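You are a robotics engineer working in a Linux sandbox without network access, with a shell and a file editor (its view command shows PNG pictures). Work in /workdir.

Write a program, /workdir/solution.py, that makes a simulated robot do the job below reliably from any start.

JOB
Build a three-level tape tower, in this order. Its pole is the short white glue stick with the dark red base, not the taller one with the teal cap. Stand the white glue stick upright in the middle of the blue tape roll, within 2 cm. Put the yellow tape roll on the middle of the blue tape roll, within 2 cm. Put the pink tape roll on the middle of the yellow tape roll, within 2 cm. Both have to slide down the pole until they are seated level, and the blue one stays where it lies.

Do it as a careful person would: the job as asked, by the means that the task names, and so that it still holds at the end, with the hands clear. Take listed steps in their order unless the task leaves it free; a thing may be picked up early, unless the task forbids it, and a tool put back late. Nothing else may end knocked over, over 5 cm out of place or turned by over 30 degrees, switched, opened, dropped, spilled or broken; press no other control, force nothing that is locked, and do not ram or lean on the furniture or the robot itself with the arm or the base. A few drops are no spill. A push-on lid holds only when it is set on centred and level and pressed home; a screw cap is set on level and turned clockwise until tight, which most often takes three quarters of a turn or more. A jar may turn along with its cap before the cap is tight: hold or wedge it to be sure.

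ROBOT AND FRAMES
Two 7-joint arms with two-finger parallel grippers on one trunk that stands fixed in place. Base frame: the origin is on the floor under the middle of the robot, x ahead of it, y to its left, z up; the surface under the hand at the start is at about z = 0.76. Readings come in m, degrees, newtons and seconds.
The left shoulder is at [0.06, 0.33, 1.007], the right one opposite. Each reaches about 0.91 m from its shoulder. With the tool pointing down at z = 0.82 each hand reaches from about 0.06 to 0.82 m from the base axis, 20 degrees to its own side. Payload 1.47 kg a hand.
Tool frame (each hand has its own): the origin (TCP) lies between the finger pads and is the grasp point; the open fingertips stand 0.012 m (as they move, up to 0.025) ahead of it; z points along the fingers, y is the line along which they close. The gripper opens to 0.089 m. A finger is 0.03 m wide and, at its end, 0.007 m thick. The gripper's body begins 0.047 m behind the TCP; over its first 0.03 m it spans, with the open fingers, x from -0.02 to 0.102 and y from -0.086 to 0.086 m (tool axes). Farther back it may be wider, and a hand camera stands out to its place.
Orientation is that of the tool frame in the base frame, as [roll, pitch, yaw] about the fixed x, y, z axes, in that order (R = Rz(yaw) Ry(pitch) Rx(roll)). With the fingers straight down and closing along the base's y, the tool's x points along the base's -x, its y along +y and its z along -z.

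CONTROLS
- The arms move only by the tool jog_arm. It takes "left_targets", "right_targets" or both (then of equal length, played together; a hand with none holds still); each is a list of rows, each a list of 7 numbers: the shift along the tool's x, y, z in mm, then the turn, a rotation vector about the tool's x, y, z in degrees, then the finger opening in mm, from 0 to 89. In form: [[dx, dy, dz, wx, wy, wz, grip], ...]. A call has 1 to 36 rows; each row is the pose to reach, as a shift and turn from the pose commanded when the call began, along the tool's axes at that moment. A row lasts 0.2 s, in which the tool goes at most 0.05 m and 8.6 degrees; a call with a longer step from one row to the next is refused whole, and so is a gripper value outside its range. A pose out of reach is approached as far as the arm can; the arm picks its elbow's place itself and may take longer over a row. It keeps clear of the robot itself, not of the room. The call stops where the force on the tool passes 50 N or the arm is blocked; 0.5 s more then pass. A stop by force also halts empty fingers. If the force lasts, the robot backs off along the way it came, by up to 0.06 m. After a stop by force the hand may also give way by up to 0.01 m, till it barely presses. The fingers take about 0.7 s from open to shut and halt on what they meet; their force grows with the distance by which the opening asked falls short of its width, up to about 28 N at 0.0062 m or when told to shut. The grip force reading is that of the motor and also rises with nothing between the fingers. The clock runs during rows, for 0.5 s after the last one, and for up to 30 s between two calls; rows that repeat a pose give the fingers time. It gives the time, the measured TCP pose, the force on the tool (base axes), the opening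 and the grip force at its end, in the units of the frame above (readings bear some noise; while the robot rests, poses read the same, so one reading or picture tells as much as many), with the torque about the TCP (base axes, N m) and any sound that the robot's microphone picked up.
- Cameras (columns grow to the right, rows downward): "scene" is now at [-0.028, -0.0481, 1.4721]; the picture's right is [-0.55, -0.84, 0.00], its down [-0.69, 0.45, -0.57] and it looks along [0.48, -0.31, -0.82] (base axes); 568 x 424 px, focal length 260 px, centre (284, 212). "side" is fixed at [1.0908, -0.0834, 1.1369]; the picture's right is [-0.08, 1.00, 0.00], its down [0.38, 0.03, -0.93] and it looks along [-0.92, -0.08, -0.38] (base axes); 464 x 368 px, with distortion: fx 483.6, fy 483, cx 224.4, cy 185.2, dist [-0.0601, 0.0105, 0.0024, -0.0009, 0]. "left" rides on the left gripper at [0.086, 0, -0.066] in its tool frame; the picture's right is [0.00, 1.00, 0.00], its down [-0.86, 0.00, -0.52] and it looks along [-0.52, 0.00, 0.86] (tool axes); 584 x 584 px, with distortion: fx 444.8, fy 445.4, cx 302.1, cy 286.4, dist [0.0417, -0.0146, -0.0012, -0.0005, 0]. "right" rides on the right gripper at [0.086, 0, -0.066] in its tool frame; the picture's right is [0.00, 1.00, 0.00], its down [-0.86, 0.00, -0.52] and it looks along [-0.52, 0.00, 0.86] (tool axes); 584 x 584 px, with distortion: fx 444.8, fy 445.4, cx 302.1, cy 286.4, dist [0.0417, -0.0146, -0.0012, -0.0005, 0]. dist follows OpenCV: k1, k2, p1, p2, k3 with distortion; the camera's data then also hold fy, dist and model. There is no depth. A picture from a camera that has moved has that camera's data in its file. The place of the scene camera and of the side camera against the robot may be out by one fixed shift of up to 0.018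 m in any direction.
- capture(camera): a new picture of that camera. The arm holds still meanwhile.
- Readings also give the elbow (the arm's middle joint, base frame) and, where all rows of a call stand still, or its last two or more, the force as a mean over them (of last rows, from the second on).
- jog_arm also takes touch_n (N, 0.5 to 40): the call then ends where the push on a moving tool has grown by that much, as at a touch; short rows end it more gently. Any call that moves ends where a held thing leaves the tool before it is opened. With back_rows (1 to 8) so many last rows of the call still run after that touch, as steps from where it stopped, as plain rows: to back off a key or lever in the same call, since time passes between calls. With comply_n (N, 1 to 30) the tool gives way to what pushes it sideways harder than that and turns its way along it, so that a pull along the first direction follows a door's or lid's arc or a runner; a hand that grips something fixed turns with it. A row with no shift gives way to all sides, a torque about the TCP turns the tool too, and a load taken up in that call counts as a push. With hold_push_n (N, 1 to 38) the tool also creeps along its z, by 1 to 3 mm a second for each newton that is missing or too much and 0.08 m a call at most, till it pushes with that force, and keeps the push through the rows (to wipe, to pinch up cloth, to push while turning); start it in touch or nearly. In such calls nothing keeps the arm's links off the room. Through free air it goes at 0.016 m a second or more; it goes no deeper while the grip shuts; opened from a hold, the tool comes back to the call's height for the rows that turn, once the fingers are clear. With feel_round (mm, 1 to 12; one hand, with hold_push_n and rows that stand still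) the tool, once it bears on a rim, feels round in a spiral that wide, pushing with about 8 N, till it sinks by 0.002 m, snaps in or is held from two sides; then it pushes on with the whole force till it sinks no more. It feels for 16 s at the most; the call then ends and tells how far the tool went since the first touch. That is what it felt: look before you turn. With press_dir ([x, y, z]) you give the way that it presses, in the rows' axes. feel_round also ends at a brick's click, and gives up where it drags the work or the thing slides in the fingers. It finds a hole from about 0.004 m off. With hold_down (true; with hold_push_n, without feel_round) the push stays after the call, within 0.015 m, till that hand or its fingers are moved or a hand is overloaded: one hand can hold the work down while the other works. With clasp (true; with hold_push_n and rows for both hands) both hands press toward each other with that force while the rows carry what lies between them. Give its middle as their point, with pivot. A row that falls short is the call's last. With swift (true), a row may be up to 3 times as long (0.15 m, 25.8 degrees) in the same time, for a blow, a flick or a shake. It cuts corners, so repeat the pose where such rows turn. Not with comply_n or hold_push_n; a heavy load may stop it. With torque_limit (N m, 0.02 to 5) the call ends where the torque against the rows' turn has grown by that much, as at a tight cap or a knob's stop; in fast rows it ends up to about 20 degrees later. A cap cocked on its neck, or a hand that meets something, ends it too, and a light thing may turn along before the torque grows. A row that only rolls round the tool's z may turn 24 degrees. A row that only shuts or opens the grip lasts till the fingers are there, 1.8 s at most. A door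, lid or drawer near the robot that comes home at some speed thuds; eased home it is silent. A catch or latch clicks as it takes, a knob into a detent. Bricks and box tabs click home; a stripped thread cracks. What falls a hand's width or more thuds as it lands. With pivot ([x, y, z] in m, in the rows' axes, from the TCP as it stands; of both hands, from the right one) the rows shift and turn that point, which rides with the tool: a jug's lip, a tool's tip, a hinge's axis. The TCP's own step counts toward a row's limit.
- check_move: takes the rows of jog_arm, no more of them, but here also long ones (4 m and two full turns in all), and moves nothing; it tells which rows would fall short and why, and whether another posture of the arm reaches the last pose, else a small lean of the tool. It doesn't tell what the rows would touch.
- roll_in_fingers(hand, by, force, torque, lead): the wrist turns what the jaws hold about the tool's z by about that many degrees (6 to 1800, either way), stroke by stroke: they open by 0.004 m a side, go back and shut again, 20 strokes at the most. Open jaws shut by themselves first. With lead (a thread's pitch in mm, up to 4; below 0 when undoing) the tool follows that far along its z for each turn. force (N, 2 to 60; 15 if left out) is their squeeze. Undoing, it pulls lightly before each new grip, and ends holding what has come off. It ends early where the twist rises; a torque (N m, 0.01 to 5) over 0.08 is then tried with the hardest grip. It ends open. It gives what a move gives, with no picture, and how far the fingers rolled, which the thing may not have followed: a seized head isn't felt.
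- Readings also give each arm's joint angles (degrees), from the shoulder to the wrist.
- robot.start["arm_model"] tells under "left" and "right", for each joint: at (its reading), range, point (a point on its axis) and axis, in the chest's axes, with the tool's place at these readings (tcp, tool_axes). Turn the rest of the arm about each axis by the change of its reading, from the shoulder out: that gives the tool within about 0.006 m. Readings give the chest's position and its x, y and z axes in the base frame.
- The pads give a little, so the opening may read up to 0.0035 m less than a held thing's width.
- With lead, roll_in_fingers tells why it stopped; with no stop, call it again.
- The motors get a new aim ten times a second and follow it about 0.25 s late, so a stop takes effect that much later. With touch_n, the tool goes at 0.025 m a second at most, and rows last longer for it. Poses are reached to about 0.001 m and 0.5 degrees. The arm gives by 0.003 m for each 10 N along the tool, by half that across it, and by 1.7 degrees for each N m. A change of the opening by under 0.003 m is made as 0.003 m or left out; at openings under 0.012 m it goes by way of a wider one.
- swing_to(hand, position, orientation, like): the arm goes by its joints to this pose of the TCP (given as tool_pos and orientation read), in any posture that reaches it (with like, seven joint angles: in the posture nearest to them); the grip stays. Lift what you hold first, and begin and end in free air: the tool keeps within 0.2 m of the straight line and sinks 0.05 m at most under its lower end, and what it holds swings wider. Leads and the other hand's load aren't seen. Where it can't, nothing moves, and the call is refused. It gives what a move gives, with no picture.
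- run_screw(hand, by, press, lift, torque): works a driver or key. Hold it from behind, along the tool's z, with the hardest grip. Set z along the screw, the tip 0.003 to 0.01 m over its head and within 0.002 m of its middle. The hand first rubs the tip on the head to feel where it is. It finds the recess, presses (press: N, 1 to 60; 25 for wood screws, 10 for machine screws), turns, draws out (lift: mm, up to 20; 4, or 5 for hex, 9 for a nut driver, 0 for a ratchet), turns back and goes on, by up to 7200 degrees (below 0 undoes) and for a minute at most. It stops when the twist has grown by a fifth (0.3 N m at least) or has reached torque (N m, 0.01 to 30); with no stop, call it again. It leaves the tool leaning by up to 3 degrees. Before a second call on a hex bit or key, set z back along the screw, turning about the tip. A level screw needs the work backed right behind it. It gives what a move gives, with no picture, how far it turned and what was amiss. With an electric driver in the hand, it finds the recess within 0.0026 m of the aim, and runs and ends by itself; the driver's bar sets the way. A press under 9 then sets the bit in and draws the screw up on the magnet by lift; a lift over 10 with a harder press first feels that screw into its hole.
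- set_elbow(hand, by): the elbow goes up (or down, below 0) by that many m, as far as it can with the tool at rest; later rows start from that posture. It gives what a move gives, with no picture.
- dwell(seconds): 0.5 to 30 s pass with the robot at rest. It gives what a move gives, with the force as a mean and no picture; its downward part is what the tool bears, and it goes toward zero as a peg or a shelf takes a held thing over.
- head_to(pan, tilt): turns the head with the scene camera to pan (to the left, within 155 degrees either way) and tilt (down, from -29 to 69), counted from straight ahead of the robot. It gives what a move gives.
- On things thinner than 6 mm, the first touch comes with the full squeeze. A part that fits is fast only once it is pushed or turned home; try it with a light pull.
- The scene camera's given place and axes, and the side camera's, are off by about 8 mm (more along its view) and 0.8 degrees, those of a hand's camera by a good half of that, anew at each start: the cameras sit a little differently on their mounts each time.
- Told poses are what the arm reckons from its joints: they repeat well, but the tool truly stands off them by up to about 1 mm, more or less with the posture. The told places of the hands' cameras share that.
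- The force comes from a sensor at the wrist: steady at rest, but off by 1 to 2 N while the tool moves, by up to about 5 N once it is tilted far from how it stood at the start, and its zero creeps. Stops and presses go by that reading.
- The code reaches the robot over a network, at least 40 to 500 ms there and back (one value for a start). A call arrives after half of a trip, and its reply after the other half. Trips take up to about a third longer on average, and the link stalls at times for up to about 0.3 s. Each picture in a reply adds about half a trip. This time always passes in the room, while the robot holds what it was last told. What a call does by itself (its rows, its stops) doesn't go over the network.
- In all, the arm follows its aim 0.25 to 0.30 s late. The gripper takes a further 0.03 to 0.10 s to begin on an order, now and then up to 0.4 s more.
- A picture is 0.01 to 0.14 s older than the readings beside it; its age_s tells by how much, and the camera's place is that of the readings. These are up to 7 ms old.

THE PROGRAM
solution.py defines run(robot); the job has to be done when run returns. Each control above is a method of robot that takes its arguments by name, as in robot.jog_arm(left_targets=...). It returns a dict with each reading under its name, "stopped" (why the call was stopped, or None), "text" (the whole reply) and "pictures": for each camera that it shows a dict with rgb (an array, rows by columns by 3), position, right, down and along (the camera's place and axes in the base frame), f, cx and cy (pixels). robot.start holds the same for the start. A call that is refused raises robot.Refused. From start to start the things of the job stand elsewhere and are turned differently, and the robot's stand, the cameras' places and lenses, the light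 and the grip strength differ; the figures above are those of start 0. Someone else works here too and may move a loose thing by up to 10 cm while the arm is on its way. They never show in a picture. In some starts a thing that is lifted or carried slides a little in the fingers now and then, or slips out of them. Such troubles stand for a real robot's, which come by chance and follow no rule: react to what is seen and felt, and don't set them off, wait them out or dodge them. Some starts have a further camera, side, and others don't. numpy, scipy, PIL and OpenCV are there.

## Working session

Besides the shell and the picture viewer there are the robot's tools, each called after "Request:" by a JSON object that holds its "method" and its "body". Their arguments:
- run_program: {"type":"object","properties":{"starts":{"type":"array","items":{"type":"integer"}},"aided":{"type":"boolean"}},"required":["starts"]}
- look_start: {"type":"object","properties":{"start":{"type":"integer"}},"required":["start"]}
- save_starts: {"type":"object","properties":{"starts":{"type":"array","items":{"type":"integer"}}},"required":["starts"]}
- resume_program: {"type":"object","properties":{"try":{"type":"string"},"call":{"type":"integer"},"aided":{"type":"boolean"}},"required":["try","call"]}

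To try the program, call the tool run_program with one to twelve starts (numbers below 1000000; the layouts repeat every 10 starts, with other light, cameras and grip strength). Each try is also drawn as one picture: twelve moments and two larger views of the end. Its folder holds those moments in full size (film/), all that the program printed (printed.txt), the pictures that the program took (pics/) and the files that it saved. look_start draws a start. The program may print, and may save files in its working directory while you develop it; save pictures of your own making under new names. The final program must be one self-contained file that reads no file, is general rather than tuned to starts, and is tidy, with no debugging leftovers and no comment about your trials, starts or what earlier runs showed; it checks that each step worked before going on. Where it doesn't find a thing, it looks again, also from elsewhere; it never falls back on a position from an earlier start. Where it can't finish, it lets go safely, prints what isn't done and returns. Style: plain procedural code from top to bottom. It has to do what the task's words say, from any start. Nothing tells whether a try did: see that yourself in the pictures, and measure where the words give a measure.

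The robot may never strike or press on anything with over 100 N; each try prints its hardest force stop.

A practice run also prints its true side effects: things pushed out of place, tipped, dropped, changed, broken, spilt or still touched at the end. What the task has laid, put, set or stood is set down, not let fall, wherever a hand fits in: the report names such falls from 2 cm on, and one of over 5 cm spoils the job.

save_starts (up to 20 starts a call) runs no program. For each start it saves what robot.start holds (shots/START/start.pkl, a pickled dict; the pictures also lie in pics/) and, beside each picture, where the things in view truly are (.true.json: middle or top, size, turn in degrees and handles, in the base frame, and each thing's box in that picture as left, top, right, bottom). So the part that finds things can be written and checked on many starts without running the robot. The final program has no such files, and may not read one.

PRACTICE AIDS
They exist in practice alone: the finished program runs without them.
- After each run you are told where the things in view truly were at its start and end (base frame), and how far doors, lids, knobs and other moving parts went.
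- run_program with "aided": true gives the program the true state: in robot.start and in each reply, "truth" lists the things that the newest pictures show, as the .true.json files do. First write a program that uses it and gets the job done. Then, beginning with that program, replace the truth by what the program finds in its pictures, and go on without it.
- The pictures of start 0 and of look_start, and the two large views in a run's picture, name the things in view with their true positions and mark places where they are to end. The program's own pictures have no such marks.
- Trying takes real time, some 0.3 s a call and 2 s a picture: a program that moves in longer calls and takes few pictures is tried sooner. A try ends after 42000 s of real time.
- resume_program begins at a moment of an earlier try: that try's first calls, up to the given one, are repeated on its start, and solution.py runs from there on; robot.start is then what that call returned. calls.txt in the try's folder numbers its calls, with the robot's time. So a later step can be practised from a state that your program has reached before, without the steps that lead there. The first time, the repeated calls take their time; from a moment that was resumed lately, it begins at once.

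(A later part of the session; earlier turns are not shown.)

```bash
cd /workdir/runs; ls 015_start60; cut -c1-260 015_start60/detail.txt | grep -v "^    where" | sed -n '1,400p' | awk 'NR>45' | head -150
```

```text
calls.txt
detail.txt
film
film.png
log.pkl
pics
printed.txt
solution.py
state.pkl
  #30 55.5 r n3 [ 0.5888 -0.2565  0.8793] [180   0   8] j [-16  19  26 109 -10  54   7] o 0.0432 F [0.1, 0.3, 0.4]  
 #31 pic 12 succeeds>next_step>transfer>take [('stick', [0.588, -0.257, 0.797], 0), ('yellow', [0.519, -0.156, 0.767], 0), ('blue', [0.628, -0.16, 0.767], 0), ('pink', [0.436, -0.076, 0.767], 0)]
* fit_tipped ['stick'] -> [[[0.6198, -0.1429, 0.7658], [0.2936, -0.5245, 0.7992]], 0.2225] 0.3s
* note_things ['stick'] -> ['stick', 'yellow'] 0.4s
  #32 57.2 r n2 [ 0.5879 -0.2559  0.8797] [180   0   8] j [-16  19  26 110 -10  54   8] o 0.0432 F [-0.1, 0.3, 0.3]  
  #33 60.6 r n14 [ 0.5883 -0.257   0.8192] [-180    0    8] j [-14  25  24 112 -14  45   9] o 0.0432 F [-0.3, 0.6, -0.3]  
  #34 62.0 r n2 [ 0.5887 -0.2565  0.8197] [-180    0    8] j [-14  25  24 112 -14  45   9] o 0.0187 F [0.0, 0.7, 0.5]  
  #35 63.3 r n3 [ 0.5876 -0.2564  0.8495] [-180    0    8] j [-15  22  24 111 -12  49   8] o 0.0187 F [0.2, 0.2, -0.4]  
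  #36 65.1 r n6 [ 0.5579 -0.2571  0.8493] [-180    0   45] j [-21  17  31 119 -12  47 -28] o 0.0187 F [0.0, 0.6, 0.3]  
  #37 67.2 r n7 [ 0.558  -0.2572  0.8375] [180 -38  46] j [-64  25  71 141  45   4 -90] o 0.0187 F [0.3, 0.3, -0.1]  
  #38 68.6 r n2 [ 0.5581 -0.2569  0.8375] [180 -38  46] j [-64  25  71 140  45   4 -90] o 0.0697 F [0.1, 0.4, 0.2]  
PRINT Setback: made-up drop
  #39 72.4 r n2 [ 0.5581 -0.2569  0.8375] [180 -38  46] j [-64  25  71 140  45   4 -90] o 0.0887 F [0.2, 0.4, 0.1]  
  #40 74.3 r n6 [ 0.5576 -0.2566  0.8997] [180 -38  46] j [-86  10  92 139  50  19 -87] o 0.0887 F [0.2, 0.4, -0.2]  
  #41 76.1 r n6 [ 0.6142 -0.1637  0.9005] [-180  -25   16] j [-13  14  29 124 -15  20  11] o 0.0887 F [0.2, -0.2, -0.1]  
 #42 pic 13 succeeds>next_step>inspect_tower>look_at [('stick', [0.55, -0.266, 0.77], 90), ('yellow', [0.519, -0.156, 0.767], 0), ('blue', [0.628, -0.16, 0.767], 0), ('pink', [0.436, -0.076, 0.767], 0), ('green', [0.57, 0.075, 0.767], 0)]
* read_tower [3] -> True 0.1s
  #43 78.1 r n5 [ 0.5723 -0.2585  0.9003] [180 -22   8] j [-20   2  28 135  -3  20   2] o 0.0887 F [0.0, 0.1, 0.1]  
 #44 pic 14 next_step>transfer>locate>look_at [('stick', [0.55, -0.266, 0.77], 90), ('yellow', [0.519, -0.156, 0.767], 0), ('blue', [0.628, -0.16, 0.767], 0), ('pink', [0.436, -0.076, 0.767], 0)]
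* fit_tipped ['stick'] -> [[[0.5766, -0.2395, 0.7696], [-0.7163, -0.6978, 0.0]], 0.6016] 1.0s
* note_things ['stick'] -> ['stick', 'yellow'] 1.1s
* plan ['stick'] -> ['right', [0.5353, -0.2797, 0.7878, 44.2515, 60.0], [[0.013, -0.0, 0.059], [-0.5, 0.0, -0.866]], [0.5501, -0.2654, 0.7601]] 0.2s
  #45 82.1 r n8 [ 0.5355 -0.2805  0.9004] [-180  -60   44] j [ -26   -2   17  145  101   44 -137] o 0.0887 F [0.3, 0.6, -0.4]  
  #46 84.1 r n7 [ 0.5351 -0.2792  0.8229] [180 -60  44] j [ -25   12   16  143  110   45 -154] o 0.0304 F [0.0, 0.6, 0.3]  
 #47 pic 15 succeeds>next_step>transfer>take [('stick', [0.55, -0.266, 0.77], 90), ('yellow', [0.519, -0.156, 0.767], 0), ('blue', [0.628, -0.16, 0.767], 0), ('pink', [0.436, -0.076, 0.767], 0)]
* fit_tipped ['stick'] -> [[[0.5767, -0.2397, 0.7696], [-0.7145, -0.6996, 0.0]], 0.5553] 0.7s
* note_things ['stick'] -> ['stick', 'yellow'] 0.8s
  #48 86.2 r n2 [ 0.536  -0.2799  0.823 ] [180 -60  44] j [ -25   12   16  143  110   45 -154] o 0.0304 F [0.0, 0.3, 0.0]  
  #49 88.6 r n9 [ 0.5357 -0.2791  0.7874] [180 -60  45] j [ -24   20   15  141  112   46 -161] o 0.0304 F [0.6, 0.0, -0.2]  
  #50 89.8 r n2 [ 0.5357 -0.2791  0.7874] [180 -60  45] j [ -24   20   15  141  112   46 -161] o 0.0187 F [0.4, 0.1, 0.1]  
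  #51 91.2 r n4 [ 0.5347 -0.2802  0.8175] [-180  -60   44] j [ -25   14   16  143  111   46 -156] o 0.0187 F [0.3, -0.2, -0.6]  
  #52 92.7 r n4 [ 0.5346 -0.2808  0.8474] [-180  -60   44] j [ -25    8   16  144  108   45 -149] o 0.0187 F [0.4, 0.1, -0.5]  
  #53 94.8 r n7 [ 0.5892 -0.2415  0.8477] [180 -42   9] j [  14   16   -4  120  177   -2 -175] o 0.0187 F [0.4, 0.1, -0.2]  
  #54 96.8 r n7 [ 0.5816 -0.2585  0.8479] [-180  -24  -27] j [  33   33  -21   95  172  -37 -131] o 0.0187 F [0.0, 0.5, -0.2]  
  #55 98.8 r n7 [ 0.5699 -0.2713  0.8478] [180  -6 -62] j [   9   43    2   74  172  -61 -104] o 0.0187 F [0.1, 0.2, 0.1]  
  #56 100.9 r n7 [ 0.5521 -0.2786  0.8476] [180  12 -97] j [-16  42  26  81 174 -58 -76] o 0.0187 F [0.6, 0.3, 0.5]  
  #57 102.9 r n7 [ 0.5382 -0.2784  0.8474] [ 180   30 -132] j [-49  33  52 109 176 -30 -50] o 0.0187 F [0.4, 0.3, 0.8]  
PRINT Setback: the right hand did not get to where it was sent
 #58 pic 16 empty_hand>succeeds>put_down_nearby>see_hold [('stick', [0.55, -0.265, 0.827], 1), ('yellow', [0.519, -0.156, 0.767], 0), ('blue', [0.628, -0.16, 0.767], 0), ('pink', [0.436, -0.076, 0.767], 0)]
* find_held ['stick'] -> [[0.0129, 0.0004, 0.0603], [-0.5513, -0.0022, -0.8343]] 0.3s
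  #59 105.8 r n8 [ 0.5358 -0.2809  0.824 ] [-180   33 -132] j [-56  39  60 113 166 -24 -44] o 0.0187 F [0.3, 0.4, 0.0]  
  #60 108.5 r n16 [ 0.5359 -0.2809  0.8168] [ 180   33 -132] j [-58  43  66 114 151 -26 -30] o 0.0187 F [0.0, 0.0, 0.2] stopped in row 10 (right hand): the force on the tool changed by as much as was asked; the commanded pose now lies on the row's line, as far
* lower ['right', 'stick'] -> -0.0007 5.3s
  #61 109.8 r n2 [ 0.5359 -0.2809  0.8168] [ 180   33 -132] j [-58  43  66 114 151 -26 -30] o 0.0389 F [0.5, 0.0, 0.1]  
  #62 111.8 r n7 [ 0.5359 -0.2804  0.9002] [-180   33 -132] j [-65  40  79 111 152 -36 -27] o 0.0389 F [0.2, 0.1, 0.1]  
  #63 117.0 r n23 [ 0.6142 -0.1652  0.9009] [-180  -25   16] j [ -26   58   81   90  103  -64 -131] o 0.0884 F [0.0, 0.0, 0.3]  
 #64 pic 17 succeeds>next_step>inspect_tower>look_at [('stick', [0.55, -0.265, 0.797], 0), ('yellow', [0.519, -0.156, 0.767], 0), ('blue', [0.628, -0.16, 0.767], 0), ('pink', [0.436, -0.076, 0.767], 0), ('green', [0.57, 0.075, 0.767], 0)]
* read_tower [3] -> True 0.1s
  #65 119.2 r n6 [ 0.5354 -0.2665  0.8994] [-180  -19    8] j [ -48   51   88  112  110  -64 -124] o 0.0884 F [-0.3, 0.5, 0.1]  
 #66 pic 18 next_step>transfer>locate>look_at [('stick', [0.55, -0.265, 0.797], 0), ('yellow', [0.519, -0.156, 0.767], 0), ('blue', [0.628, -0.16, 0.767], 0), ('pink', [0.436, -0.076, 0.767], 0), ('green', [0.57, 0.075, 0.767], 0)]
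* fit_tipped ['stick'] -> [[[0.6309, -0.1641, 0.7634], [-0.21, -0.2786, 0.9372]], 0.1838] 0.4s
* note_things ['stick'] -> ['stick', 'yellow'] 0.5s
* plan ['stick'] -> ['right', [0.5497, -0.2646, 0.8195, 7.6095, 0.0], [[0.0, 0.0, 0.0594], [0.0, 0.0, -1.0]], None] 0.1s
  #67 121.5 r n4 [ 0.5498 -0.2644  0.8999] [-180    0    8] j [ -29   62   79   79  120  -86 -142] o 0.0884 F [-0.1, 0.4, 0.0]  
  #68 122.7 r n3 [ 0.5499 -0.2653  0.8793] [-180    0    8] j [ -29   63   78   81  119  -83 -141] o 0.0428 F [0.4, 0.1, 0.4]  
 #69 pic 19 succeeds>next_step>transfer>take [('stick', [0.55, -0.265, 0.797], 0), ('yellow', [0.519, -0.156, 0.767], 0), ('blue', [0.628, -0.16, 0.767], 0), ('pink', [0.436, -0.076, 0.767], 0)]
* fit_tipped ['stick'] -> [[[0.5529, -0.2589, 0.7638], [0.3925, -0.014, 0.9197]], 0.2142] 0.4s
* note_things ['stick'] -> ['stick', 'yellow'] 0.5s
  #70 124.4 r n2 [ 0.5504 -0.2643  0.8797] [180   0   7] j [ -29   63   78   81  119  -83 -140] o 0.0428 F [0.1, 0.1, 0.3]  
  #71 127.9 r n14 [ 0.55   -0.2643  0.8197] [-180    0    8] j [ -29   67   74   85  116  -77 -138] o 0.0428 F [0.2, 0.3, 0.2]  
  #72 129.3 r n2 [ 0.55   -0.2643  0.8197] [-180    0    8] j [ -29   67   74   85  116  -77 -138] o 0.0187 F [0.2, 0.2, 0.2]  
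  #73 130.5 r n3 [ 0.5509 -0.2644  0.8489] [180   0   8] j [ -29   65   75   83  117  -80 -139] o 0.0187 F [0.0, 0.0, 0.4]  
 #74 pic 20 transfer>stack>stack>see_hold [('stick', [0.55, -0.265, 0.826], 0), ('yellow', [0.519, -0.156, 0.767], 0), ('blue', [0.628, -0.16, 0.767], 0), ('pink', [0.436, -0.076, 0.767], 0)]
* find_held ['stick'] -> [[-0.0009, -0.0003, 0.0609], [-0.0127, 0.001, -0.9999]] 0.3s
  #75 132.6 r n4 [ 0.5641 -0.2337  0.8511] [180   0  10] j [ -22   67   75   75  116  -82 -142] o 0.0187 F [-0.3, 0.1, 0.3]  
  #76 134.0 r n4 [ 0.5793 -0.2011  0.8511] [-180    0   14] j [ -14   70   74   63  115  -86 -148] o 0.0187 F [0.3, 0.1, 0.5]  
  #77 135.4 r n4 [ 0.5915 -0.1714  0.851 ] [180   1  16] j [  -3   74   74   48  113  -90 -154] o 0.0187 F [0.2, 0.5, 0.3]  
 #78 pic 21 transfer>stack>stack>see_hold [('stick', [0.591, -0.172, 0.829], 1), ('yellow', [0.519, -0.156, 0.767], 0), ('blue', [0.628, -0.16, 0.767], 0), ('pink', [0.436, -0.076, 0.767], 0), ('green', [0.57, 0.075, 0.767], 0)]
* find_held ['stick'] -> [[-0.0009, -0.0002, 0.0613], [-0.0195, -0.0002, -0.9998]] 0.3s
* read_tower [1] -> True 0.0s
  #79 137.1 r n4 [ 0.6017 -0.1673  0.8526] [180   1  16] j [   8   78   73   25  111  -94 -165] o 0.0187 F [0.2, 0.1, 0.4]  
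PRINT Setback: the right hand did not get to where it was sent
 #80 pic 22 empty_hand>succeeds>put_down_nearby>see_hold [('stick', [0.601, -0.168, 0.83], 1), ('yellow', [0.519, -0.156, 0.767], 0), ('blue', [0.628, -0.16, 0.767], 0), ('pink', [0.436, -0.076, 0.767], 0), ('green', [0.57, 0.075, 0.767], 0)]
* find_held ['stick'] -> [[-0.0009, -0.0002, 0.0617], [-0.0187, 0.0002, -0.9998]] 0.3s
  #81 139.5 r n6 [ 0.5784 -0.1459  0.8521] [180   0  46] j [  -4   79   88   54  100  -95 -175] o 0.0187 F [0.1, -0.2, 0.4]  
PRINT Setback: the right hand did not get to where it was sent
  #82 143.9 r n31 [ 0.5785 -0.1451  0.8194] [180   0  46] j [  -5   82   86   57   99  -92 -174] o 0.0187 F [0.0, 0.0, 0.8] stopped in row 19 (right hand): the force on the tool changed by as much as was asked; the commanded pose now lies on the row's line, as
  #83 145.1 r n2 [ 0.5785 -0.1451  0.8194] [180   0  46] j [  -5   82   86   57   99  -92 -174] o 0.0389 F [-0.1, -0.1, 0.6]  
  #84 146.6 r n7 [ 0.5763 -0.1452  0.8665] [180   0  46] j [  -5   78   88   55  102  -95 -175] o 0.0389 F [0.3, 0.0, 0.4]  
  #85 147.6 r n3 [ 0.5747 -0.1461  0.8828] [180   0  46] j [  -4   76   87   54  104  -96 -175] o 0.0887 F [0.3, -0.1, 0.2]  
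  #86 149.6 r n7 [ 0.6129 -0.1638  0.8997] [180 -25  17] j [ -26   64   86   91   97  -70 -129] o 0.0887 F [0.1, -0.2, -0.1]  
 #87 pic 23 succeeds>next_step>inspect_tower>look_at [('stick', [0.578, -0.146, 0.797], 0), ('yellow', [0.519, -0.156, 0.767], 0), ('blue', [0.628, -0.16, 0.767], 0), ('pink', [0.436, -0.076, 0.767], 0), ('green', [0.57, 0.075, 0.767], 0)]
* read_tower [3] -> True 0.1s
  #88 151.2 r n3 [ 0.5641 -0.152   0.8999] [-180  -24   19] j [ -30   62   90  103   98  -69 -123] o 0.0887 F [0.0, -0.3, 0.1]  
 #89 pic 24 next_step>transfer>locate>look_at [('stick', [0.578, -0.146, 0.797], 0), ('yellow', [0.519, -0.156, 0.767], 0), ('blue', [0.628, -0.16, 0.767], 0), ('pink', [0.436, -0.076, 0.767], 0), ('green', [0.57, 0.075, 0.767], 0)]
* fit_tipped ['stick'] -> [[[0.6298, -0.1614, 0.7651], [0.4627, -0.2537, 0.8495]], 0.1461] 0.4s
* note_things ['stick'] -> ['stick', 'yellow'] 0.5s
* plan ['stick'] -> ['right', [0.5782, -0.1454, 0.8195, -0.3954, 0.0], [[0.0, 0.0, 0.0594], [0.0, 0.0, -1.0]], None] 0.1s
  #90 153.9 r n6 [ 0.5778 -0.1451  0.9001] [180   0   0] j [   1   70   75   45  114  -94 -136] o 0.0887 F [0.0, 0.0, 0.1]  
  #91 155.2 r n3 [ 0.5787 -0.1455  0.8796] [-180    0   -1] j [  -2   71   74   51  114  -90 -133] o 0.0428 F [0.1, 0.3, 0.2]  
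 #92 pic 25 succeeds>next_step>transfer>take [('stick', [0.578, -0.146, 0.797], 0), ('yellow', [0.519, -0.156, 0.767], 0), ('blue', [0.628, -0.16, 0.767], 0), ('pink', [0.436, -0.076, 0.767], 0), ('green', [0.57, 0.075, 0.767], 0)]
* fit_tipped ['stick'] -> [[[0.6343, -0.1633, 0.7636], [-0.2491, 0.2786, 0.9275]], 0.1531] 0.4s
* note_things ['stick'] -> ['stick', 'yellow'] 0.5s
  #93 156.9 r n2 [ 0.5788 -0.1454  0.8795] [180   0   0] j [  -1   71   74   49  114  -91 -134] o 0.0428 F [0.3, 0.2, 0.2]  
  #94 160.4 r n14 [ 0.5787 -0.1459  0.8196] [-180    0    0] j [  -4   74   72   57  113  -84 -131] o 0.0428 F [0.2, -0.2, 0.1]  
  #95 161.8 r n2 [ 0.5787 -0.1457  0.8196] [-180    0    0] j [  -4   74   72   57  113  -84 -130] o 0.0187 F [0.3, -0.1, 1.1]  
  #96 163.0 r n3 [ 0.5784 -0.1448  0.8498] [180   0   0] j [  -3   73   73   54  114  -88 -132] o 0.0187 F [0.3, 0.0, 0.3]  
 #97 pic 26 transfer>stack>stack>see_hold [('stick', [0.578, -0.145, 0.827], 0), ('yellow', [0.519, -0.156, 0.767], 0), ('blue', [0.628, -0.16, 0.767], 0), ('pink', [0.436, -0.076, 0.767], 0), ('green', [0.57, 0.075, 0.767], 0)]
* find_held ['stick'] -> [[-0.0014, -0.0003, 0.0615], [-0.0087, -0.0023, -1.0]] 0.3s
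  #98 165.3 r n5 [ 0.5932 -0.1452  0.8515] [180   0 -23] j [   4   75   71   37  114  -91 -117] o 0.0187 F [0.3, -0.1, 0.4]  
 #99 pic 27 transfer>stack>stack>see_hold [('stick', [0.592, -0.145, 0.829], 1), ('yellow', [0.519, -0.156, 0.767], 0), ('blue', [0.628, -0.16, 0.767], 0), ('pink', [0.436, -0.076, 0.767], 0), ('green', [0.57, 0.075, 0.767], 0)]
* find_held ['stick'] -> [[-0.0018, -0.0004, 0.0615], [-0.0117, -0.0002, -0.9999]] 0.3s
* read_tower [1] -> True 0.0s
  #100 166.8 r n4 [ 0.5998 -0.148   0.8527] [-180    0  -23] j [   8   78   73   27  110  -93 -122] o 0.0187 F [0.1, 0.5, -0.1]  
PRINT Setback: the right hand did not get to where it was sent
 #101 pic 28 empty_hand>succeeds>put_down_nearby>see_hold [('stick', [0.599, -0.148, 0.83], 0), ('yellow', [0.519, -0.156, 0.767], 0), ('blue', [0.628, -0.16, 0.767], 0), ('pink', [0.436, -0.076, 0.767], 0), ('green', [0.57, 0.075, 0.767], 0)]
* find_held ['stick'] -> [[-0.002, -0.0, 0.0622], [-0.0169, -0.0008, -0.9999]] 0.3s
  #102 169.5 r n6 [ 0.5901 -0.1372  0.852 ] [180   0  11] j [   6   74   65   36  120  -89 -153] o 0.0187 F [-0.1, 0.1, 0.3]  
  #103 171.1 r n6 [ 0.5867 -0.1291  0.8521] [180   0  40] j [   4   80   85   40  100  -95 -176] o 0.0187 F [-0.1, 0.1, 0.1]  
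PRINT Setback: the right hand did not get to where it was sent
  #104 175.4 r n31 [ 0.5865 -0.1283  0.8198] [180   0  40] j [   2   82   84   45  100  -92 -173] o 0.0187 F [-0.3, 0.1, 0.7] stopped in row 19 (right hand): the force on the tool changed by as much as was asked; the commanded pose now lies on the row's line, 
  #105 176.7 r n2 [ 0.5864 -0.128   0.8196] [-180    0   40] j [   2   82   84   45  100  -92 -174] o 0.0389 F [-0.1, 0.1, 0.2]  
  #106 178.3 r n7 [ 0.5845 -0.129   0.873 ] [180   0  40] j [   5   77   83   39  103  -96 -176] o 0.0389 F [0.1, 0.1, 0.2]  
  #107 179.7 r n2 [ 0.5822 -0.1297  0.8901] [180  -1  40] j [   3   75   82   42  105  -96 -174] o 0.0884 F [0.0, 0.2, 0.1]  
  #108 181.5 r n6 [ 0.6137 -0.1641  0.9003] [-180  -25   17] j [ -25   58   80   90  104  -64 -132] o 0.0884 F [-0.1, 0.1, 0.1]  
 #109 pic 29 succeeds>next_step>inspect_tower>look_at [('stick', [0.586, -0.129, 0.797], 0), ('yellow', [0.519, -0.156, 0.767], 0), ('blue', [0.628, -0.16, 0.767], 0), ('pink', [0.436, -0.076, 0.767], 0), ('green', [0.57, 0.075, 0.767], 0)]
* read_tower [3] -> True 0.1s
  #110 183.1 r n3 [ 0.5707 -0.1356  0.9005] [-180  -25   21] j [ -27   54   82  101  104  -61 -126] o 0.0884 F [0.0, 0.4, 0.1]  
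 #111 pic 30 next_step>transfer>locate>look_at [('stick', [0.586, -0.129, 0.797], 0), ('yellow', [0.519, -0.156, 0.767], 0), ('blue', [0.628, -0.16, 0.767], 0), ('pink', [0.436, -0.076, 0.767], 0), ('green', [0.57, 0.075, 0.767], 0)]
* fit_tipped ['stick'] -> [[[0.7211, -0.2037, 0.7965], [0.1563, 0.9144, -0.3735]], 0.3276] 0.8s
* note_things ['stick'] -> ['stick', 'yellow', 'pink'] 0.9s
* plan ['stick'] -> ['right', [0.5861, -0.1283, 0.8195, 0.9801, 0.0], [[0.0, 0.0, 0.0594], [0.0, 0.0, -1.0]], None] 0.3s
  #112 186.4 r n6 [ 0.5848 -0.1282  0.8997] [180  -1   2] j [  10   72   69   29  116  -95 -144] o 0.0884 F [-0.1, 0.3, 0.4]  
  #113 187.7 r n3 [ 0.5866 -0.1288  0.8805] [-180    0    1] j [   8   73   68   32  117  -93 -142] o 0.0428 F [0.2, 0.0, 0.5]  
 #114 pic 31 succeeds>next_step>transfer>take [('stick', [0.586, -0.129, 0.797], 0), ('yellow', [0.519, -0.156, 0.767], 0), ('blue', [0.628, -0.16, 0.767], 0), ('pink', [0.436, -0.076, 0.767], 0), ('green', [0.57, 0.075, 0.767], 0)]
* fit_tipped ['stick'] -> [[[0.6311, -0.1735, 0.7661], [-0.1469, 0.6136, 0.7759]], 0.1667] 0.4s
* note_things ['stick'] -> ['stick', 'yellow', 'pink'] 0.5s
  #115 189.6 r n2 [ 0.5852 -0.128   0.8799] [180   0   1] j [  10   74   68   30  116  -94 -144] o 0.0428 F [0.0, 0.4, -0.1]  
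  #116 193.1 r n14 [ 0.5875 -0.1283  0.8189] [180   0   1] j [   5   74   62   43  122  -84 -139] o 0.0428 F [0.0, 0.1, 0.5]  
  #117 194.5 r n2 [ 0.5875 -0.1283  0.8191] [180   0   1] j [   5   74   62   43  122  -84 -139] o 0.0187 F [0.0, 0.2, 0.6]  
  #118 195.9 r n4 [ 0.5861 -0.1286  0.8496] [180   0   1] j [   6   73   63   39  122  -87 -140] o 0.0187 F [-0.1, 0.4, 0.4]  
 #119 pic 32 transfer>stack>stack>see_hold [('stick', [0.584, -0.129, 0.827], 0), ('yellow', [0.519, -0.156, 0.767], 0), ('blue', [0.628, -0.16, 0.767], 0), ('pink', [0.436, -0.076, 0.767], 0), ('green', [0.57, 0.075, 0.767], 0)]
* find_held ['stick'] -> [[-0.0021, -0.0005, 0.0608], [-0.0112, 0.003, -0.9999]] 0.3s
  #120 198.0 r n6 [ 0.5922 -0.1255  0.8497] [-179    0  -18] j [  12   77   66   26  118  -91 -127] o 0.0187 F [0.3, 0.1, 0.5]  
PRINT Setback: the right hand did not get to where it was sent
 #121 pic 33 empty_hand>succeeds>put_down_nearby>see_hold [('stick', [0.591, -0.125, 0.828], 1), ('yellow', [0.519, -0.156, 0.767], 0), ('blue', [0.628, -0.16, 0.767], 0), ('pink', [0.436, -0.076, 0.767], 0), ('green', [0.57, 0.075, 0.767], 0)]
* find_held ['stick'] -> [[-0.0024, -0.0003, 0.0607], [-0.0133, 0.0039, -0.9999]] 0.3s
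  #122 200.9 r n7 [ 0.5914 -0.1257  0.8267] [180   1 -18] j [  11   82   81   26  102  -94 -125] o 0.0187 F [0.3, 0.0, -0.1]  
  #123 203.8 r n16 [ 0.5927 -0.1263  0.8192] [-180    1  -18] j [  12   84   86   23   96  -94 -126] o 0.0187 F [0.1, 0.2, 0.7] stopped in row 11 (right hand): the force on the tool changed by as much as was asked; the commanded pose now lies on the row's line
* lower ['right', 'stick'] -> -0.0016 5.4s
  #124 205.0 r n2 [ 0.5927 -0.1262  0.8192] [-180    1  -18] j [  12   84   86   23   96  -94 -126] o 0.0389 F [0.1, 0.6, 0.2]  
  #125 206.2 r n7 [ 0.5911 -0.1264  0.8462] [-180    0  -18] j [  10   81   84   28  100  -95 -124] o 0.0389 F [0.0, 0.2, 0.5]  
  #126 207.6 r n3 [ 0.5898 -0.1277  0.8645] [-180    0  -18] j [  11   78   80   26  105  -96 -125] o 0.0887 F [0.0, 0.1, 0.2]  
  #127 209.6 r n7 [ 0.6133 -0.1639  0.9002] [180 -25  17] j [ -22   49   69   90  115  -56 -135] o 0.0887 F [0.2, 0.4, 0.1]  
 #128 pic 34 succeeds>inspect_tower>look_at [('stick', [0.59, -0.125, 0.797], 0), ('yellow', [0.519, -0.156, 0.767], 0), ('blue', [0.628, -0.16, 0.767], 0), ('pink', [0.436, -0.076, 0.767], 0), ('green', [0.57, 0.075, 0.767], 0)]
* read_tower [3] -> True 0.1s
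  #129 213.4 r n14 [ 0.3995 -0.459   1.0001] [-180    0  -21] j [ -86   34   92  105  146  -79 -144] o 0.0887 F [0.0, 0.4, -0.2]  
PRINT Not in place: the glue stick, the yellow roll, the pink roll
```

```bash
cd /workdir/runs; cut -c1-230 015_start69/detail.txt | grep -v "^    where" | grep -v "^\* \(fit_tipped\|note_things\|read_tower\)" | awk 'NR>36' | sed -e 's/\[(.stick., \(\[[^]]*\], [0-9]*\)).*/stick \1/' | head -150
```

```text
  #34 69.4 r n21 [ 0.4008 -0.4613  1.0006] [-180    0  -21] j [ -4 -22 -15 133  -6  69   5] o 0.0888 F [0.2, 0.0, 0.2]  
  #35 73.8 l n18 [0.7783 0.1446 0.8991] [-180  -20  -14] j [12 45  4 70 -4 45  2] o 0.0888 F [-0.3, -0.1, 0.1]  
  #36 75.1 l n3 [0.7769 0.1451 0.8783] [-180  -20  -14] j [12 45  4 72 -4 42  2] o 0.0428 F [0.4, 0.1, 0.0]  
 #37 pic 13 succeeds>next_step>transfer>take stick [0.782, 0.144, 0.797], 0
  #38 77.1 l n2 [0.7779 0.146  0.8783] [-180  -20  -14] j [12 46  4 72 -4 42  2] o 0.0428 F [0.3, 0.0, 0.1]  
  #39 80.7 l n14 [0.7774 0.1452 0.8187] [180 -20 -14] j [12 50  3 74 -4 36  2] o 0.0428 F [0.2, -0.2, -0.2]  
  #40 82.2 l n2 [0.7774 0.1451 0.8185] [180 -20 -14] j [12 50  3 74 -4 36  2] o 0.0188 F [0.2, -0.2, -0.2]  
  #41 83.6 l n3 [0.7775 0.1463 0.8485] [180 -20 -14] j [12 48  4 74 -4 39  2] o 0.0188 F [0.3, 0.0, -0.2]  
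  #42 84.9 l n3 [0.7477 0.1455 0.8483] [-180  -20  -25] j [  8  42   9  84  -3  35 -10] o 0.0188 F [0.7, -0.1, -0.1]  
  #43 86.8 l n7 [0.7462 0.1463 0.8416] [-180    2  -25] j [14 70  5 27 -5 85 -8] o 0.0188 F [0.3, 0.0, 0.0]  
  #44 88.3 l n2 [0.7459 0.1463 0.8415] [-180    2  -25] j [14 70  5 28 -5 84 -8] o 0.07 F [0.5, -0.2, 0.1]  
PRINT Setback: made-up drop
  #45 92.6 l n2 [0.7459 0.1463 0.8415] [-180    2  -25] j [14 70  5 28 -5 84 -8] o 0.0888 F [0.4, -0.2, 0.1]  
  #46 93.8 l n5 [0.7442 0.1466 0.8625] [180   2 -25] j [14 71  4 22 -4 89 -9] o 0.0888 F [0.2, 0.2, 0.2]  
  #47 95.1 l n3 [0.7422 0.1474 0.8808] [-180    1  -25] j [14 72  4 17 -4 92 -9] o 0.0888 F [0.2, -0.1, 0.0]  
  #48 97.4 l n6 [0.6977 0.0135 0.8996] [-180  -25  -27] j [26 35  0 89  0 31  0] o 0.0888 F [0.3, 0.2, -0.3]  
 #49 pic 14 succeeds>next_step>inspect_tower>look_at stick [0.78, 0.133, 0.77], 90
  #50 100.0 l n7 [0.7581 0.1521 0.8994] [180 -25 -14] j [17 37 -3 86  3 32 -2] o 0.0888 F [0.2, 0.1, 0.0]  
 #51 pic 15 next_step>transfer>locate>look_at stick [0.78, 0.133, 0.77], 90
* plan ['stick'] -> ['left', [0.7822, 0.1326, 0.7912, -25.241, 30.0], [[-0.0177, 0.0, 0.0261], [0.5, 0.0, -0.866]], [0.57, 0.15, 0.7597]] 1.0s
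  #52 103.5 l n3 [0.7819 0.1325 0.8999] [180 -30 -25] j [ 11  41   5  82   6  28 -16] o 0.0888 F [0.3, 0.2, 0.0]  
  #53 105.5 l n6 [0.7823 0.1321 0.8258] [180 -30 -25] j [ 10  48   6  83   6  20 -17] o 0.0308 F [0.3, 0.1, 0.2]  
 #54 pic 16 succeeds>next_step>transfer>take stick [0.78, 0.133, 0.77], 90
  #55 107.9 l n2 [0.7824 0.1331 0.826 ] [-179  -30  -26] j [ 11  47   5  84   6  20 -17] o 0.0308 F [0.5, -0.1, 0.1]  
  #56 110.2 l n8 [0.7822 0.1332 0.791 ] [180 -30 -25] j [ 10  51   6  83   6  17 -17] o 0.0308 F [0.2, 0.1, -0.1]  
  #57 111.6 l n2 [0.7823 0.1332 0.7913] [180 -30 -25] j [ 10  51   6  83   6  17 -17] o 0.0188 F [0.4, 0.1, 0.1]  
  #58 113.0 l n3 [0.782  0.1332 0.8213] [180 -30 -25] j [ 10  48   6  83   6  20 -17] o 0.0188 F [0.3, 0.3, 0.0]  
  #59 114.5 l n4 [0.7469 0.135  0.8213] [-180  -30  -44] j [ -3  45  21  91   6  21 -41] o 0.0188 F [0.6, 0.0, 0.2]  
  #60 116.2 l n4 [0.711  0.1373 0.8214] [180 -30 -63] j [-15  45  32  94   6  29 -61] o 0.0188 F [0.5, -0.1, 0.0]  
  #61 117.7 l n4 [0.6753 0.1401 0.821 ] [-180  -30  -83] j [-22  46  39  94   3  40 -79] o 0.0188 F [0.2, 0.3, 0.2]  
  #62 119.3 l n4 [0.6392 0.1424 0.8211] [-180  -30 -101] j [-25  47  43  93   0  51 -93] o 0.0188 F [0.7, 0.4, 0.2]  
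  #63 120.8 l n4 [0.6041 0.1454 0.8214] [ 180  -30 -120] j [ -26   48   46   91   -4   62 -106] o 0.0188 F [0.4, 0.2, 0.0]  
  #64 122.4 l n4 [0.568  0.1486 0.8211] [ 180  -30 -139] j [ -25   49   48   90   -9   72 -119] o 0.0188 F [0.7, 0.2, -0.1]  
  #65 124.6 l n7 [0.5683 0.1485 0.7965] [-180  -30 -140] j [ -25   50   46   91  -10   69 -119] o 0.0188 F [0.6, 0.0, 0.0]  
  #66 126.6 l n15 [0.5687 0.1482 0.7929] [ 180  -30 -139] j [ -24   51   46   91  -11   68 -119] o 0.0188 F [0.3, 0.3, 0.6] stopped in row 7 (left hand): the force on the tool changed by as much as was asked; the commanded pose no
* lower ['left', 'stick'] -> 0.0017 4.1s
  #67 128.4 l n2 [0.5687 0.1482 0.7929] [ 180  -30 -139] j [ -24   51   46   91  -11   68 -119] o 0.0388 F [0.4, 0.3, 0.2]  
  #68 130.9 l n9 [0.5688 0.148  0.8994] [ 180  -30 -139] j [ -26   42   51   86   -6   80 -117] o 0.0388 F [0.0, 0.3, -0.2]  
  #69 135.2 l n17 [0.6988 0.0143 0.9006] [180 -25 -26] j [19 35  9 89 -9 31  6] o 0.0884 F [0.4, 0.2, 0.2]  
 #70 pic 17 succeeds>next_step>inspect_tower>look_at stick [0.571, 0.15, 0.769], 90
  #71 138.0 l n8 [0.5554 0.1556 0.9   ] [180 -23 -19] j [ 10   4  10 134  -1  20   1] o 0.0884 F [0.3, 0.3, 0.1]  
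 #72 pic 18 next_step>transfer>locate>look_at stick [0.571, 0.15, 0.769], 90
* plan ['stick'] -> ['left', [0.5638, 0.144, 0.7871, 41.094, 0.0], [[0.009, -0.0, 0.0274], [0.0, 0.0, -1.0]], [0.57, 0.18, 0.7597]] 4.0s
  #73 146.1 l n10 [0.5638 0.144  0.899 ] [-180    0   41] j [ 15  17   5 107  -2  56  62] o 0.0884 F [0.3, 0.4, 0.3]  
  #74 148.2 l n7 [0.5636 0.144  0.8229] [-180    0   41] j [ 16  23   5 112  -3  45  63] o 0.0304 F [0.4, 0.3, 0.1]  
 #75 pic 19 succeeds>next_step>transfer>take stick [0.571, 0.15, 0.769], 90
  #76 150.6 l n2 [0.5636 0.144  0.8217] [-180    0   41] j [ 16  23   5 112  -3  45  63] o 0.0304 F [0.4, 0.0, 0.4]  
  #77 153.0 l n8 [0.5634 0.1445 0.7875] [180   0  41] j [ 16  27   5 113  -3  40  63] o 0.0304 F [0.5, 0.1, 0.2]  
  #78 154.3 l n2 [0.5635 0.1445 0.7878] [180   0  41] j [ 16  27   5 113  -3  40  63] o 0.0188 F [0.6, 0.0, 0.5]  
  #79 155.7 l n3 [0.5643 0.144  0.8165] [-180    0   41] j [ 16  24   5 111  -3  45  63] o 0.0188 F [0.7, 0.5, 0.0]  
  #80 157.5 l n5 [0.5614 0.1632 0.8168] [180   0  12] j [ 10  23   9 114  -5  44  34] o 0.0188 F [0.4, 0.3, 0.1]  
  #81 159.3 l n5 [0.5613 0.1825 0.8173] [-180    0  -16] j [  4  22  13 116  -7  43   5] o 0.0188 F [0.2, 0.4, 0.1]  
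  #82 161.7 l n8 [0.5613 0.1824 0.7929] [-180    0  -16] j [  5  25  12 116  -8  40   6] o 0.0188 F [0.2, 0.5, 0.2]  
  #83 164.1 l n15 [0.5618 0.1822 0.7877] [-180    0  -16] j [  5  25  12 116  -8  39   6] o 0.0188 F [0.7, 0.6, 0.7] stopped in row 8 (left hand): the force on the tool changed by as much as was asked; the commanded pose now lies 
* lower ['left', 'stick'] -> 0.0006 4.4s
  #84 165.4 l n2 [0.5616 0.1823 0.7876] [180   0 -16] j [  5  26  12 116  -8  40   6] o 0.0388 F [0.4, 0.7, 0.3]  
  #85 168.0 l n9 [0.561  0.1828 0.9003] [180   0 -16] j [  3  14  14 111  -4  56   3] o 0.0388 F [0.4, 0.1, 0.1]  
  #86 170.8 l n9 [0.6984 0.0147 0.8997] [180 -25 -26] j [ 15  36  14  89 -14  32   8] o 0.0884 F [0.8, 0.2, 0.1]  
 #87 pic 20 succeeds>next_step>inspect_tower>look_at stick [0.571, 0.179, 0.77], 90
  #88 173.8 l n9 [0.5546 0.184  0.8996] [-180  -22  -16] j [  2   2  14 135  -2  21   1] o 0.0884 F [0.7, -0.1, -0.1]  
 #89 pic 21 next_step>transfer>locate>look_at stick [0.571, 0.179, 0.77], 90
* plan ['stick'] -> ['left', [0.5616, 0.1819, 0.7871, -16.0963, 0.0], [[0.009, -0.0, 0.0274], [0.0, 0.0, -1.0]], [0.57, 0.18, 0.7597]] 2.1s
  #90 178.7 l n4 [0.5627 0.1822 0.9002] [180   0 -16] j [  3  15  14 110  -4  56   3] o 0.0888 F [0.6, 0.3, 0.2]  
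  #91 180.8 l n7 [0.5612 0.1819 0.8217] [-180    0  -16] j [  4  21  13 115  -7  44   5] o 0.0304 F [0.6, 0.4, 0.2]  
 #92 pic 22 succeeds>next_step>transfer>take stick [0.571, 0.179, 0.77], 90
  #93 183.3 l n2 [0.561  0.1826 0.8229] [-180    0  -16] j [  4  21  13 115  -7  44   5] o 0.0304 F [0.8, 0.4, 0.5]  
  #94 185.8 l n9 [0.5621 0.1827 0.7863] [-180    0  -16] j [  5  26  12 116  -8  39   6] o 0.0304 F [0.3, 0.2, 0.5]  
  #95 187.2 l n2 [0.562  0.1827 0.7863] [-180    0  -16] j [  5  26  12 116  -8  39   6] o 0.0188 F [0.3, 0.3, 0.5]  
  #96 188.8 l n4 [0.5621 0.1825 0.8178] [-180    0  -16] j [  4  22  13 115  -7  44   5] o 0.0188 F [0.5, 0.2, 0.3]  
  #97 191.2 l n8 [0.5611 0.1825 0.7927] [-180    0  -16] j [  5  24  12 116  -8  40   6] o 0.0188 F [0.3, 0.3, 0.5]  
  #98 193.7 l n15 [0.5618 0.1816 0.7865] [180   0 -16] j [  5  26  12 116  -8  39   5] o 0.0188 F [0.4, 0.4, 0.8] stopped in row 9 (left hand): the force on the tool changed by as much as was asked; the commanded pose now lies on 
* lower ['left', 'stick'] -> -0.0006 3.8s
  #99 195.1 l n2 [0.5618 0.1816 0.7865] [180   0 -16] j [  5  26  12 116  -8  39   5] o 0.0388 F [0.4, 0.4, 0.5]  
  #100 197.6 l n9 [0.561  0.1811 0.9   ] [-180    0  -16] j [  4  14  14 111  -4  55   4] o 0.0388 F [0.6, 0.5, 0.2]  
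  #101 200.2 l n9 [0.6984 0.015  0.8992] [180 -25 -26] j [ 15  36  14  88 -14  32   8] o 0.0884 F [0.6, 0.3, 0.4]  
 #102 pic 23 succeeds>next_step>inspect_tower>look_at stick [0.571, 0.178, 0.769], 90
  #103 203.2 l n9 [0.5559 0.1848 0.8994] [-180  -22  -16] j [  2   2  14 135  -2  21   2] o 0.0884 F [0.5, 0.3, 0.3]  
 #104 pic 24 next_step>transfer>locate>look_at stick [0.571, 0.178, 0.769], 90
* plan ['stick'] -> ['left', [0.5616, 0.1812, 0.7871, -16.0407, 0.0], [[0.009, 0.0, 0.0274], [0.0, 0.0, -1.0]], [0.57, 0.18, 0.7597]] 2.5s
  #105 208.4 l n4 [0.5621 0.1808 0.9006] [-180    0  -16] j [  4  14  14 111  -4  55   4] o 0.0884 F [0.5, 0.2, 0.4]  
  #106 210.6 l n7 [0.5612 0.1807 0.8219] [-180    0  -16] j [  5  22  13 115  -7  44   5] o 0.0304 F [0.6, 0.1, 0.4]  
 #107 pic 25 succeeds>next_step>transfer>take stick [0.571, 0.178, 0.769], 90
  #108 213.0 l n2 [0.5615 0.1817 0.8222] [-180    0  -16] j [  5  21  12 115  -6  44   5] o 0.0304 F [0.4, 0.4, 0.4]  
  #109 215.5 l n9 [0.5618 0.1819 0.7868] [-180    0  -16] j [  5  25  12 116  -8  39   6] o 0.0304 F [0.3, 0.4, 0.5]  
  #110 217.1 l n2 [0.5617 0.182  0.7867] [-180    0  -16] j [  5  25  12 116  -8  39   6] o 0.0188 F [0.3, 0.4, 0.6]  
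  #111 218.6 l n4 [0.5617 0.181  0.8172] [-180    0  -16] j [  5  22  12 115  -7  44   5] o 0.0188 F [0.5, 0.4, 0.0]  
  #112 221.0 l n8 [0.5612 0.1825 0.7936] [180   0 -16] j [  5  24  12 116  -7  40   5] o 0.0188 F [0.4, 0.5, 0.3]  
  #113 223.8 l n16 [0.5613 0.1825 0.7865] [-180    0  -16] j [  5  25  11 116  -8  39   6] o 0.0188 F [0.7, 0.5, 0.7] stopped in row 10 (left hand): the force on the tool changed by as much as was asked; the commanded pose now lie
* lower ['left', 'stick'] -> -0.0006 5.0s
  #114 225.2 l n2 [0.5612 0.1825 0.7865] [-180    0  -16] j [  5  25  11 116  -8  39   6] o 0.0388 F [0.6, 0.5, 0.4]  
  #115 227.7 l n9 [0.5617 0.1824 0.9002] [180   0 -16] j [  4  14  13 111  -4  56   3] o 0.0388 F [0.5, 0.4, 0.2]  
  #116 230.3 l n9 [0.6986 0.0141 0.8987] [-180  -25  -27] j [ 15  36  14  88 -14  32   8] o 0.0888 F [0.2, 0.6, 0.0]  
 #117 pic 26 succeeds>next_step>inspect_tower>look_at stick [0.571, 0.179, 0.769], 90
  #118 233.3 l n9 [0.5546 0.1828 0.8996] [180 -22 -16] j [  2   2  14 135  -1  21   1] o 0.0888 F [0.5, 0.7, 0.1]  
 #119 pic 27 next_step>transfer>locate>look_at stick [0.571, 0.179, 0.769], 90
* plan ['stick'] -> ['right', [0.5548, 0.1838, 0.7912, 164.2298, -30.0], [[-0.0346, 0.0, 0.0454], [0.866, 0.0, -0.5]], [0.5699, 0.1796, 0.7597]] 0.2s
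  #120 238.1 l n13 [0.4    0.4592 1.0005] [-180    0   21] j [-15 -22  -5 133  -2  69   2] o 0.0888 F [0.6, 0.7, 0.2]  
  #121 243.0 r n21 [0.5235 0.056  0.9193] [-180   24  127] j [ 37  33  16  83 -33  75 -65] o 0.0888 F [0.5, 0.6, 0.7]  
  #122 245.0 r n6 [0.5545 0.1832 0.9003] [-180   30  164] j [ 43  47  18  67 -47  65 -90] o 0.0888 F [0.3, 0.7, 0.0]  
  #123 247.0 r n6 [0.555  0.1834 0.8265] [180  30 164] j [ 43  52  16  70 -50  58 -85] o 0.0308 F [0.3, 0.2, 0.5]  
 #124 pic 28 succeeds>next_step>transfer>take stick [0.571, 0.179, 0.769], 90
  #125 249.4 r n2 [0.5549 0.1844 0.8253] [180  30 164] j [ 44  52  16  70 -50  58 -85] o 0.0308 F [0.3, 0.6, 0.5]  
  #126 251.7 r n8 [0.5554 0.1833 0.7919] [-180   30  164] j [ 44  55  15  69 -51  56 -83] o 0.0308 F [0.6, 0.7, 0.0]  
  #127 253.3 r n2 [0.5553 0.1832 0.7919] [-180   30  164] j [ 44  55  15  69 -51  56 -83] o 0.0188 F [-0.3, 0.5, 0.4]  
  #128 254.6 r n3 [0.5546 0.1834 0.822 ] [180  30 164] j [ 43  52  16  70 -50  57 -85] o 0.0188 F [0.1, 0.5, 0.0]  
  #129 256.0 r n3 [0.555  0.1834 0.8414] [180  30 164] j [ 43  50  16  70 -49  59 -86] o 0.0188 F [-0.1, 0.6, -0.4]  
  #130 257.8 r n6 [0.5949 0.167  0.8424] [-180    9  150] j [  41   73   21   24  -30   83 -100] o 0.0188 F [0.2, 0.4, 0.5]  
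PRINT Setback: the right hand did not get to where it was sent
 #131 pic 29 empty_hand>succeeds>put_down_nearby>see_hold stick [0.6, 0.163, 0.815], 70
* find_held ['stick'] -> [[-0.0352, -0.0007, 0.0479], [0.8687, -0.0047, -0.4954]] 0.3s
  #132 259.7 r n7 [0.5954 0.1646 0.8421] [-180    8  150] j [ 42  72  18  25 -26  82 -99] o 0.0188 F [0.1, 0.6, 0.0]  
PRINT Setback: the right hand did not get to where it was sent
  #133 264.4 r n26 [0.5957 0.164  0.8087] [-180    8  149] j [ 39  71  21  34 -29  76 -97] o 0.0188 F [0.0, 0.7, 0.1] stopped in row 20 (right hand): the force on the tool changed by as much as was asked; the commanded pose now li
  #134 265.8 r n2 [0.5957 0.164  0.8088] [-180    8  149] j [ 39  71  21  34 -29  76 -97] o 0.0388 F [0.0, 0.6, 0.4]  
  #135 267.5 r n8 [0.5941 0.1634 0.8665] [180   8 149] j [  42   72   20   21  -27   86 -100] o 0.0388 F [-0.7, 0.6, 0.7]  
  #136 268.6 r n3 [0.5934 0.1624 0.8752] [180   9 150] j [  42   70   18   23  -25   86 -100] o 0.0888 F [0.0, 0.6, 0.4]  
  #137 269.5 r n18 [0.5945 0.1562 0.8755] [180   7 146] j [ 42  72  18  21 -24  87 -98] o 0.0888 F [0.3, 0.5, 0.6]  
 #138 pic 30 succeeds>next_step>inspect_tower>look_at stick [0.604, 0.16, 0.77], 90
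  #139 271.7 r n2 [0.5929 0.1542 0.8869] [180   8 146] j [ 42  67  11  26 -18  86 -98] o 0.0888 F [0.3, 0.4, 0.6]  
  #140 272.9 r n16 [0.592  0.1515 0.8871] [180   6 142] j [ 42  68   8  25 -14  87 -96] o 0.0888 F [0.3, 0.5, 0.8]  
 #141 pic 31 next_step>transfer>locate>look_at stick [0.604, 0.16, 0.77], 90
* plan ['stick'] -> ['left', [0.5855, 0.1699, 0.7874, -30.5352, 60.0], [[0.013, 0.0, 0.059], [-0.5, -0.0, -0.866]], [0.6033, 0.1594, 0.7597]] 0.2s
  #142 275.8 r n2 [0.5904 0.1507 0.8982] [180   6 142] j [ 43  68   8  22 -13  89 -97] o 0.0888 F [-0.1, 0.6, -0.1]  
  #143 277.0 r n21 [0.5828 0.121  0.9052] [-180    6  134] j [ 44  81  10  -3 -16 103 -92] o 0.0888 F [0.2, 1.3, 0.6]  
  #144 278.8 r n21 [0.5828 0.1187 0.9063] [-179    6  133] j [ 44  81  10  -4 -16 103 -91] o 0.0888 F [0.6, 0.9, 0.0]  
  #145 279.7 r n21 [0.5828 0.1166 0.9072] [-179    6  132] j [ 43  80  10  -3 -16 103 -90] o 0.0888 F [0.5, 0.9, 0.3]  
  #146 280.7 r n21 [0.5829 0.1146 0.9077] [-179    6  132] j [ 43  80  10  -3 -16 104 -90] o 0.0888 F [0.0, 0.8, 0.4]  
  #147 281.7 r n21 [0.5829 0.1134 0.9082] [-179    6  131] j [ 43  81  10  -4 -16 104 -90] o 0.0888 F [0.5, 0.7, 0.6]  
  #148 282.7 r n21 [0.5827 0.1125 0.909 ] [-179    6  130] j [ 43  81  10  -4 -16 104 -89] o 0.0888 F [0.5, 0.4, 0.6]  
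  #149 286.2 l n13 [0.585  0.1735 0.8973] [-180  -61  -31] j [ 129  -37 -115  148   -1  -39  -38] o 0.0888 F [-2.4, 5.1, -3.1]  
  #150 288.3 l n10 [0.558  0.1858 0.9071] [180 -36 -26] j [108  -5 -90 144  20   2 -30] o 0.0888 F [0.9, 1.7, -1.0] stopped in row 5 (left hand): the arm was blocked (hand on the other arm); the commanded pose is now the measured 
PRINT Setback: the left hand was stopped on its way
  #151 290.0 l n5 [0.5848 0.1686 0.8988] [179 -59 -30] j [ 128  -36 -112  148    5  -37  -41] o 0.0888 F [0.6, 0.5, 0.0]  
  #152 292.2 l n7 [0.586  0.1709 0.8227] [-180  -60  -31] j [ 138  -52 -125  144   -1  -49  -49] o 0.0308 F [0.7, 0.6, 0.2]  
 #153 pic 32 succeeds>next_step>transfer>take stick [0.604, 0.16, 0.77], 90
  #154 294.5 l n2 [0.5865 0.1708 0.8219] [-180  -60  -31] j [ 138  -52 -125  144   -1  -49  -49] o 0.0308 F [0.7, 0.6, 0.1]  
  #155 296.8 l n8 [0.5871 0.1708 0.7879] [179 -60 -30] j [ 140  -59 -128  141   -4  -51  -51] o 0.0308 F [0.8, 0.4, -0.1]  
  #156 298.2 l n2 [0.587  0.1708 0.7879] [179 -60 -30] j [ 140  -59 -128  141   -4  -51  -51] o 0.0188 F [0.9, 0.5, -0.1]  
  #157 299.6 l n3 [0.5874 0.1705 0.8171] [-180  -60  -31] j [ 138  -54 -125  144   -1  -49  -50] o 0.0188 F [0.7, 0.7, -0.1]  
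  #158 301.2 l n4 [0.587  0.17   0.8477] [-180  -60  -31] j [ 135  -48 -121  145    2  -46  -48] o 0.0188 F [0.4, 0.6, -0.4]  
  #159 302.8 l n7 [0.6205 0.1582 0.847 ] [179 -48  -7] j [ 165  -36 -131  128   51  -42  -50] o 0.0188 F [-7.2, 4.5, -2.0]  
PRINT Setback: the left hand did not get to where it was sent
 #160 pic 33 empty_hand>succeeds>put_down_nearby>see_hold stick [0.636, 0.155, 0.824], 78
* find_held ['stick'] -> [[0.0146, -0.0002, 0.0596], [-0.5933, 0.0064, -0.8049]] 0.3s
PRINT Setback: there is no room to put the glue stick down
  #161 305.0 l n28 [0.6214 0.1592 0.845 ] [179 -48  -7] j [ 164  -38 -129  128   51  -44  -52] o 0.0188 F [0.0, 1.5, -0.5] stopped in row 4 (left hand): the force on the tool changed by as much as was asked (hand on the other arm)
  #162 306.3 l n2 [0.6214 0.1593 0.845 ] [179 -49  -6] j [ 164  -38 -129  128   50  -44  -51] o 0.0388 F [0.2, 1.3, -0.8]  
  #163 308.1 l n5 [0.6226 0.1573 0.8963] [179 -51  -7] j [ 158  -34 -120  127   58  -44  -59] o 0.0388 F [1.1, 3.3, -16.3]  
  #164 309.0 r n21 [0.5949 0.0984 0.9481] [179  -4 128] j [ 38  77  15  -3 -11 105 -90] o 0.0888 F [2.0, -2.3, 14.3]  
  #165 310.0 r n21 [0.5945 0.0959 0.9479] [180  -4 127] j [ 38  76  15  -2 -11 106 -89] o 0.0888 F [2.3, -1.3, 13.5]  
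```

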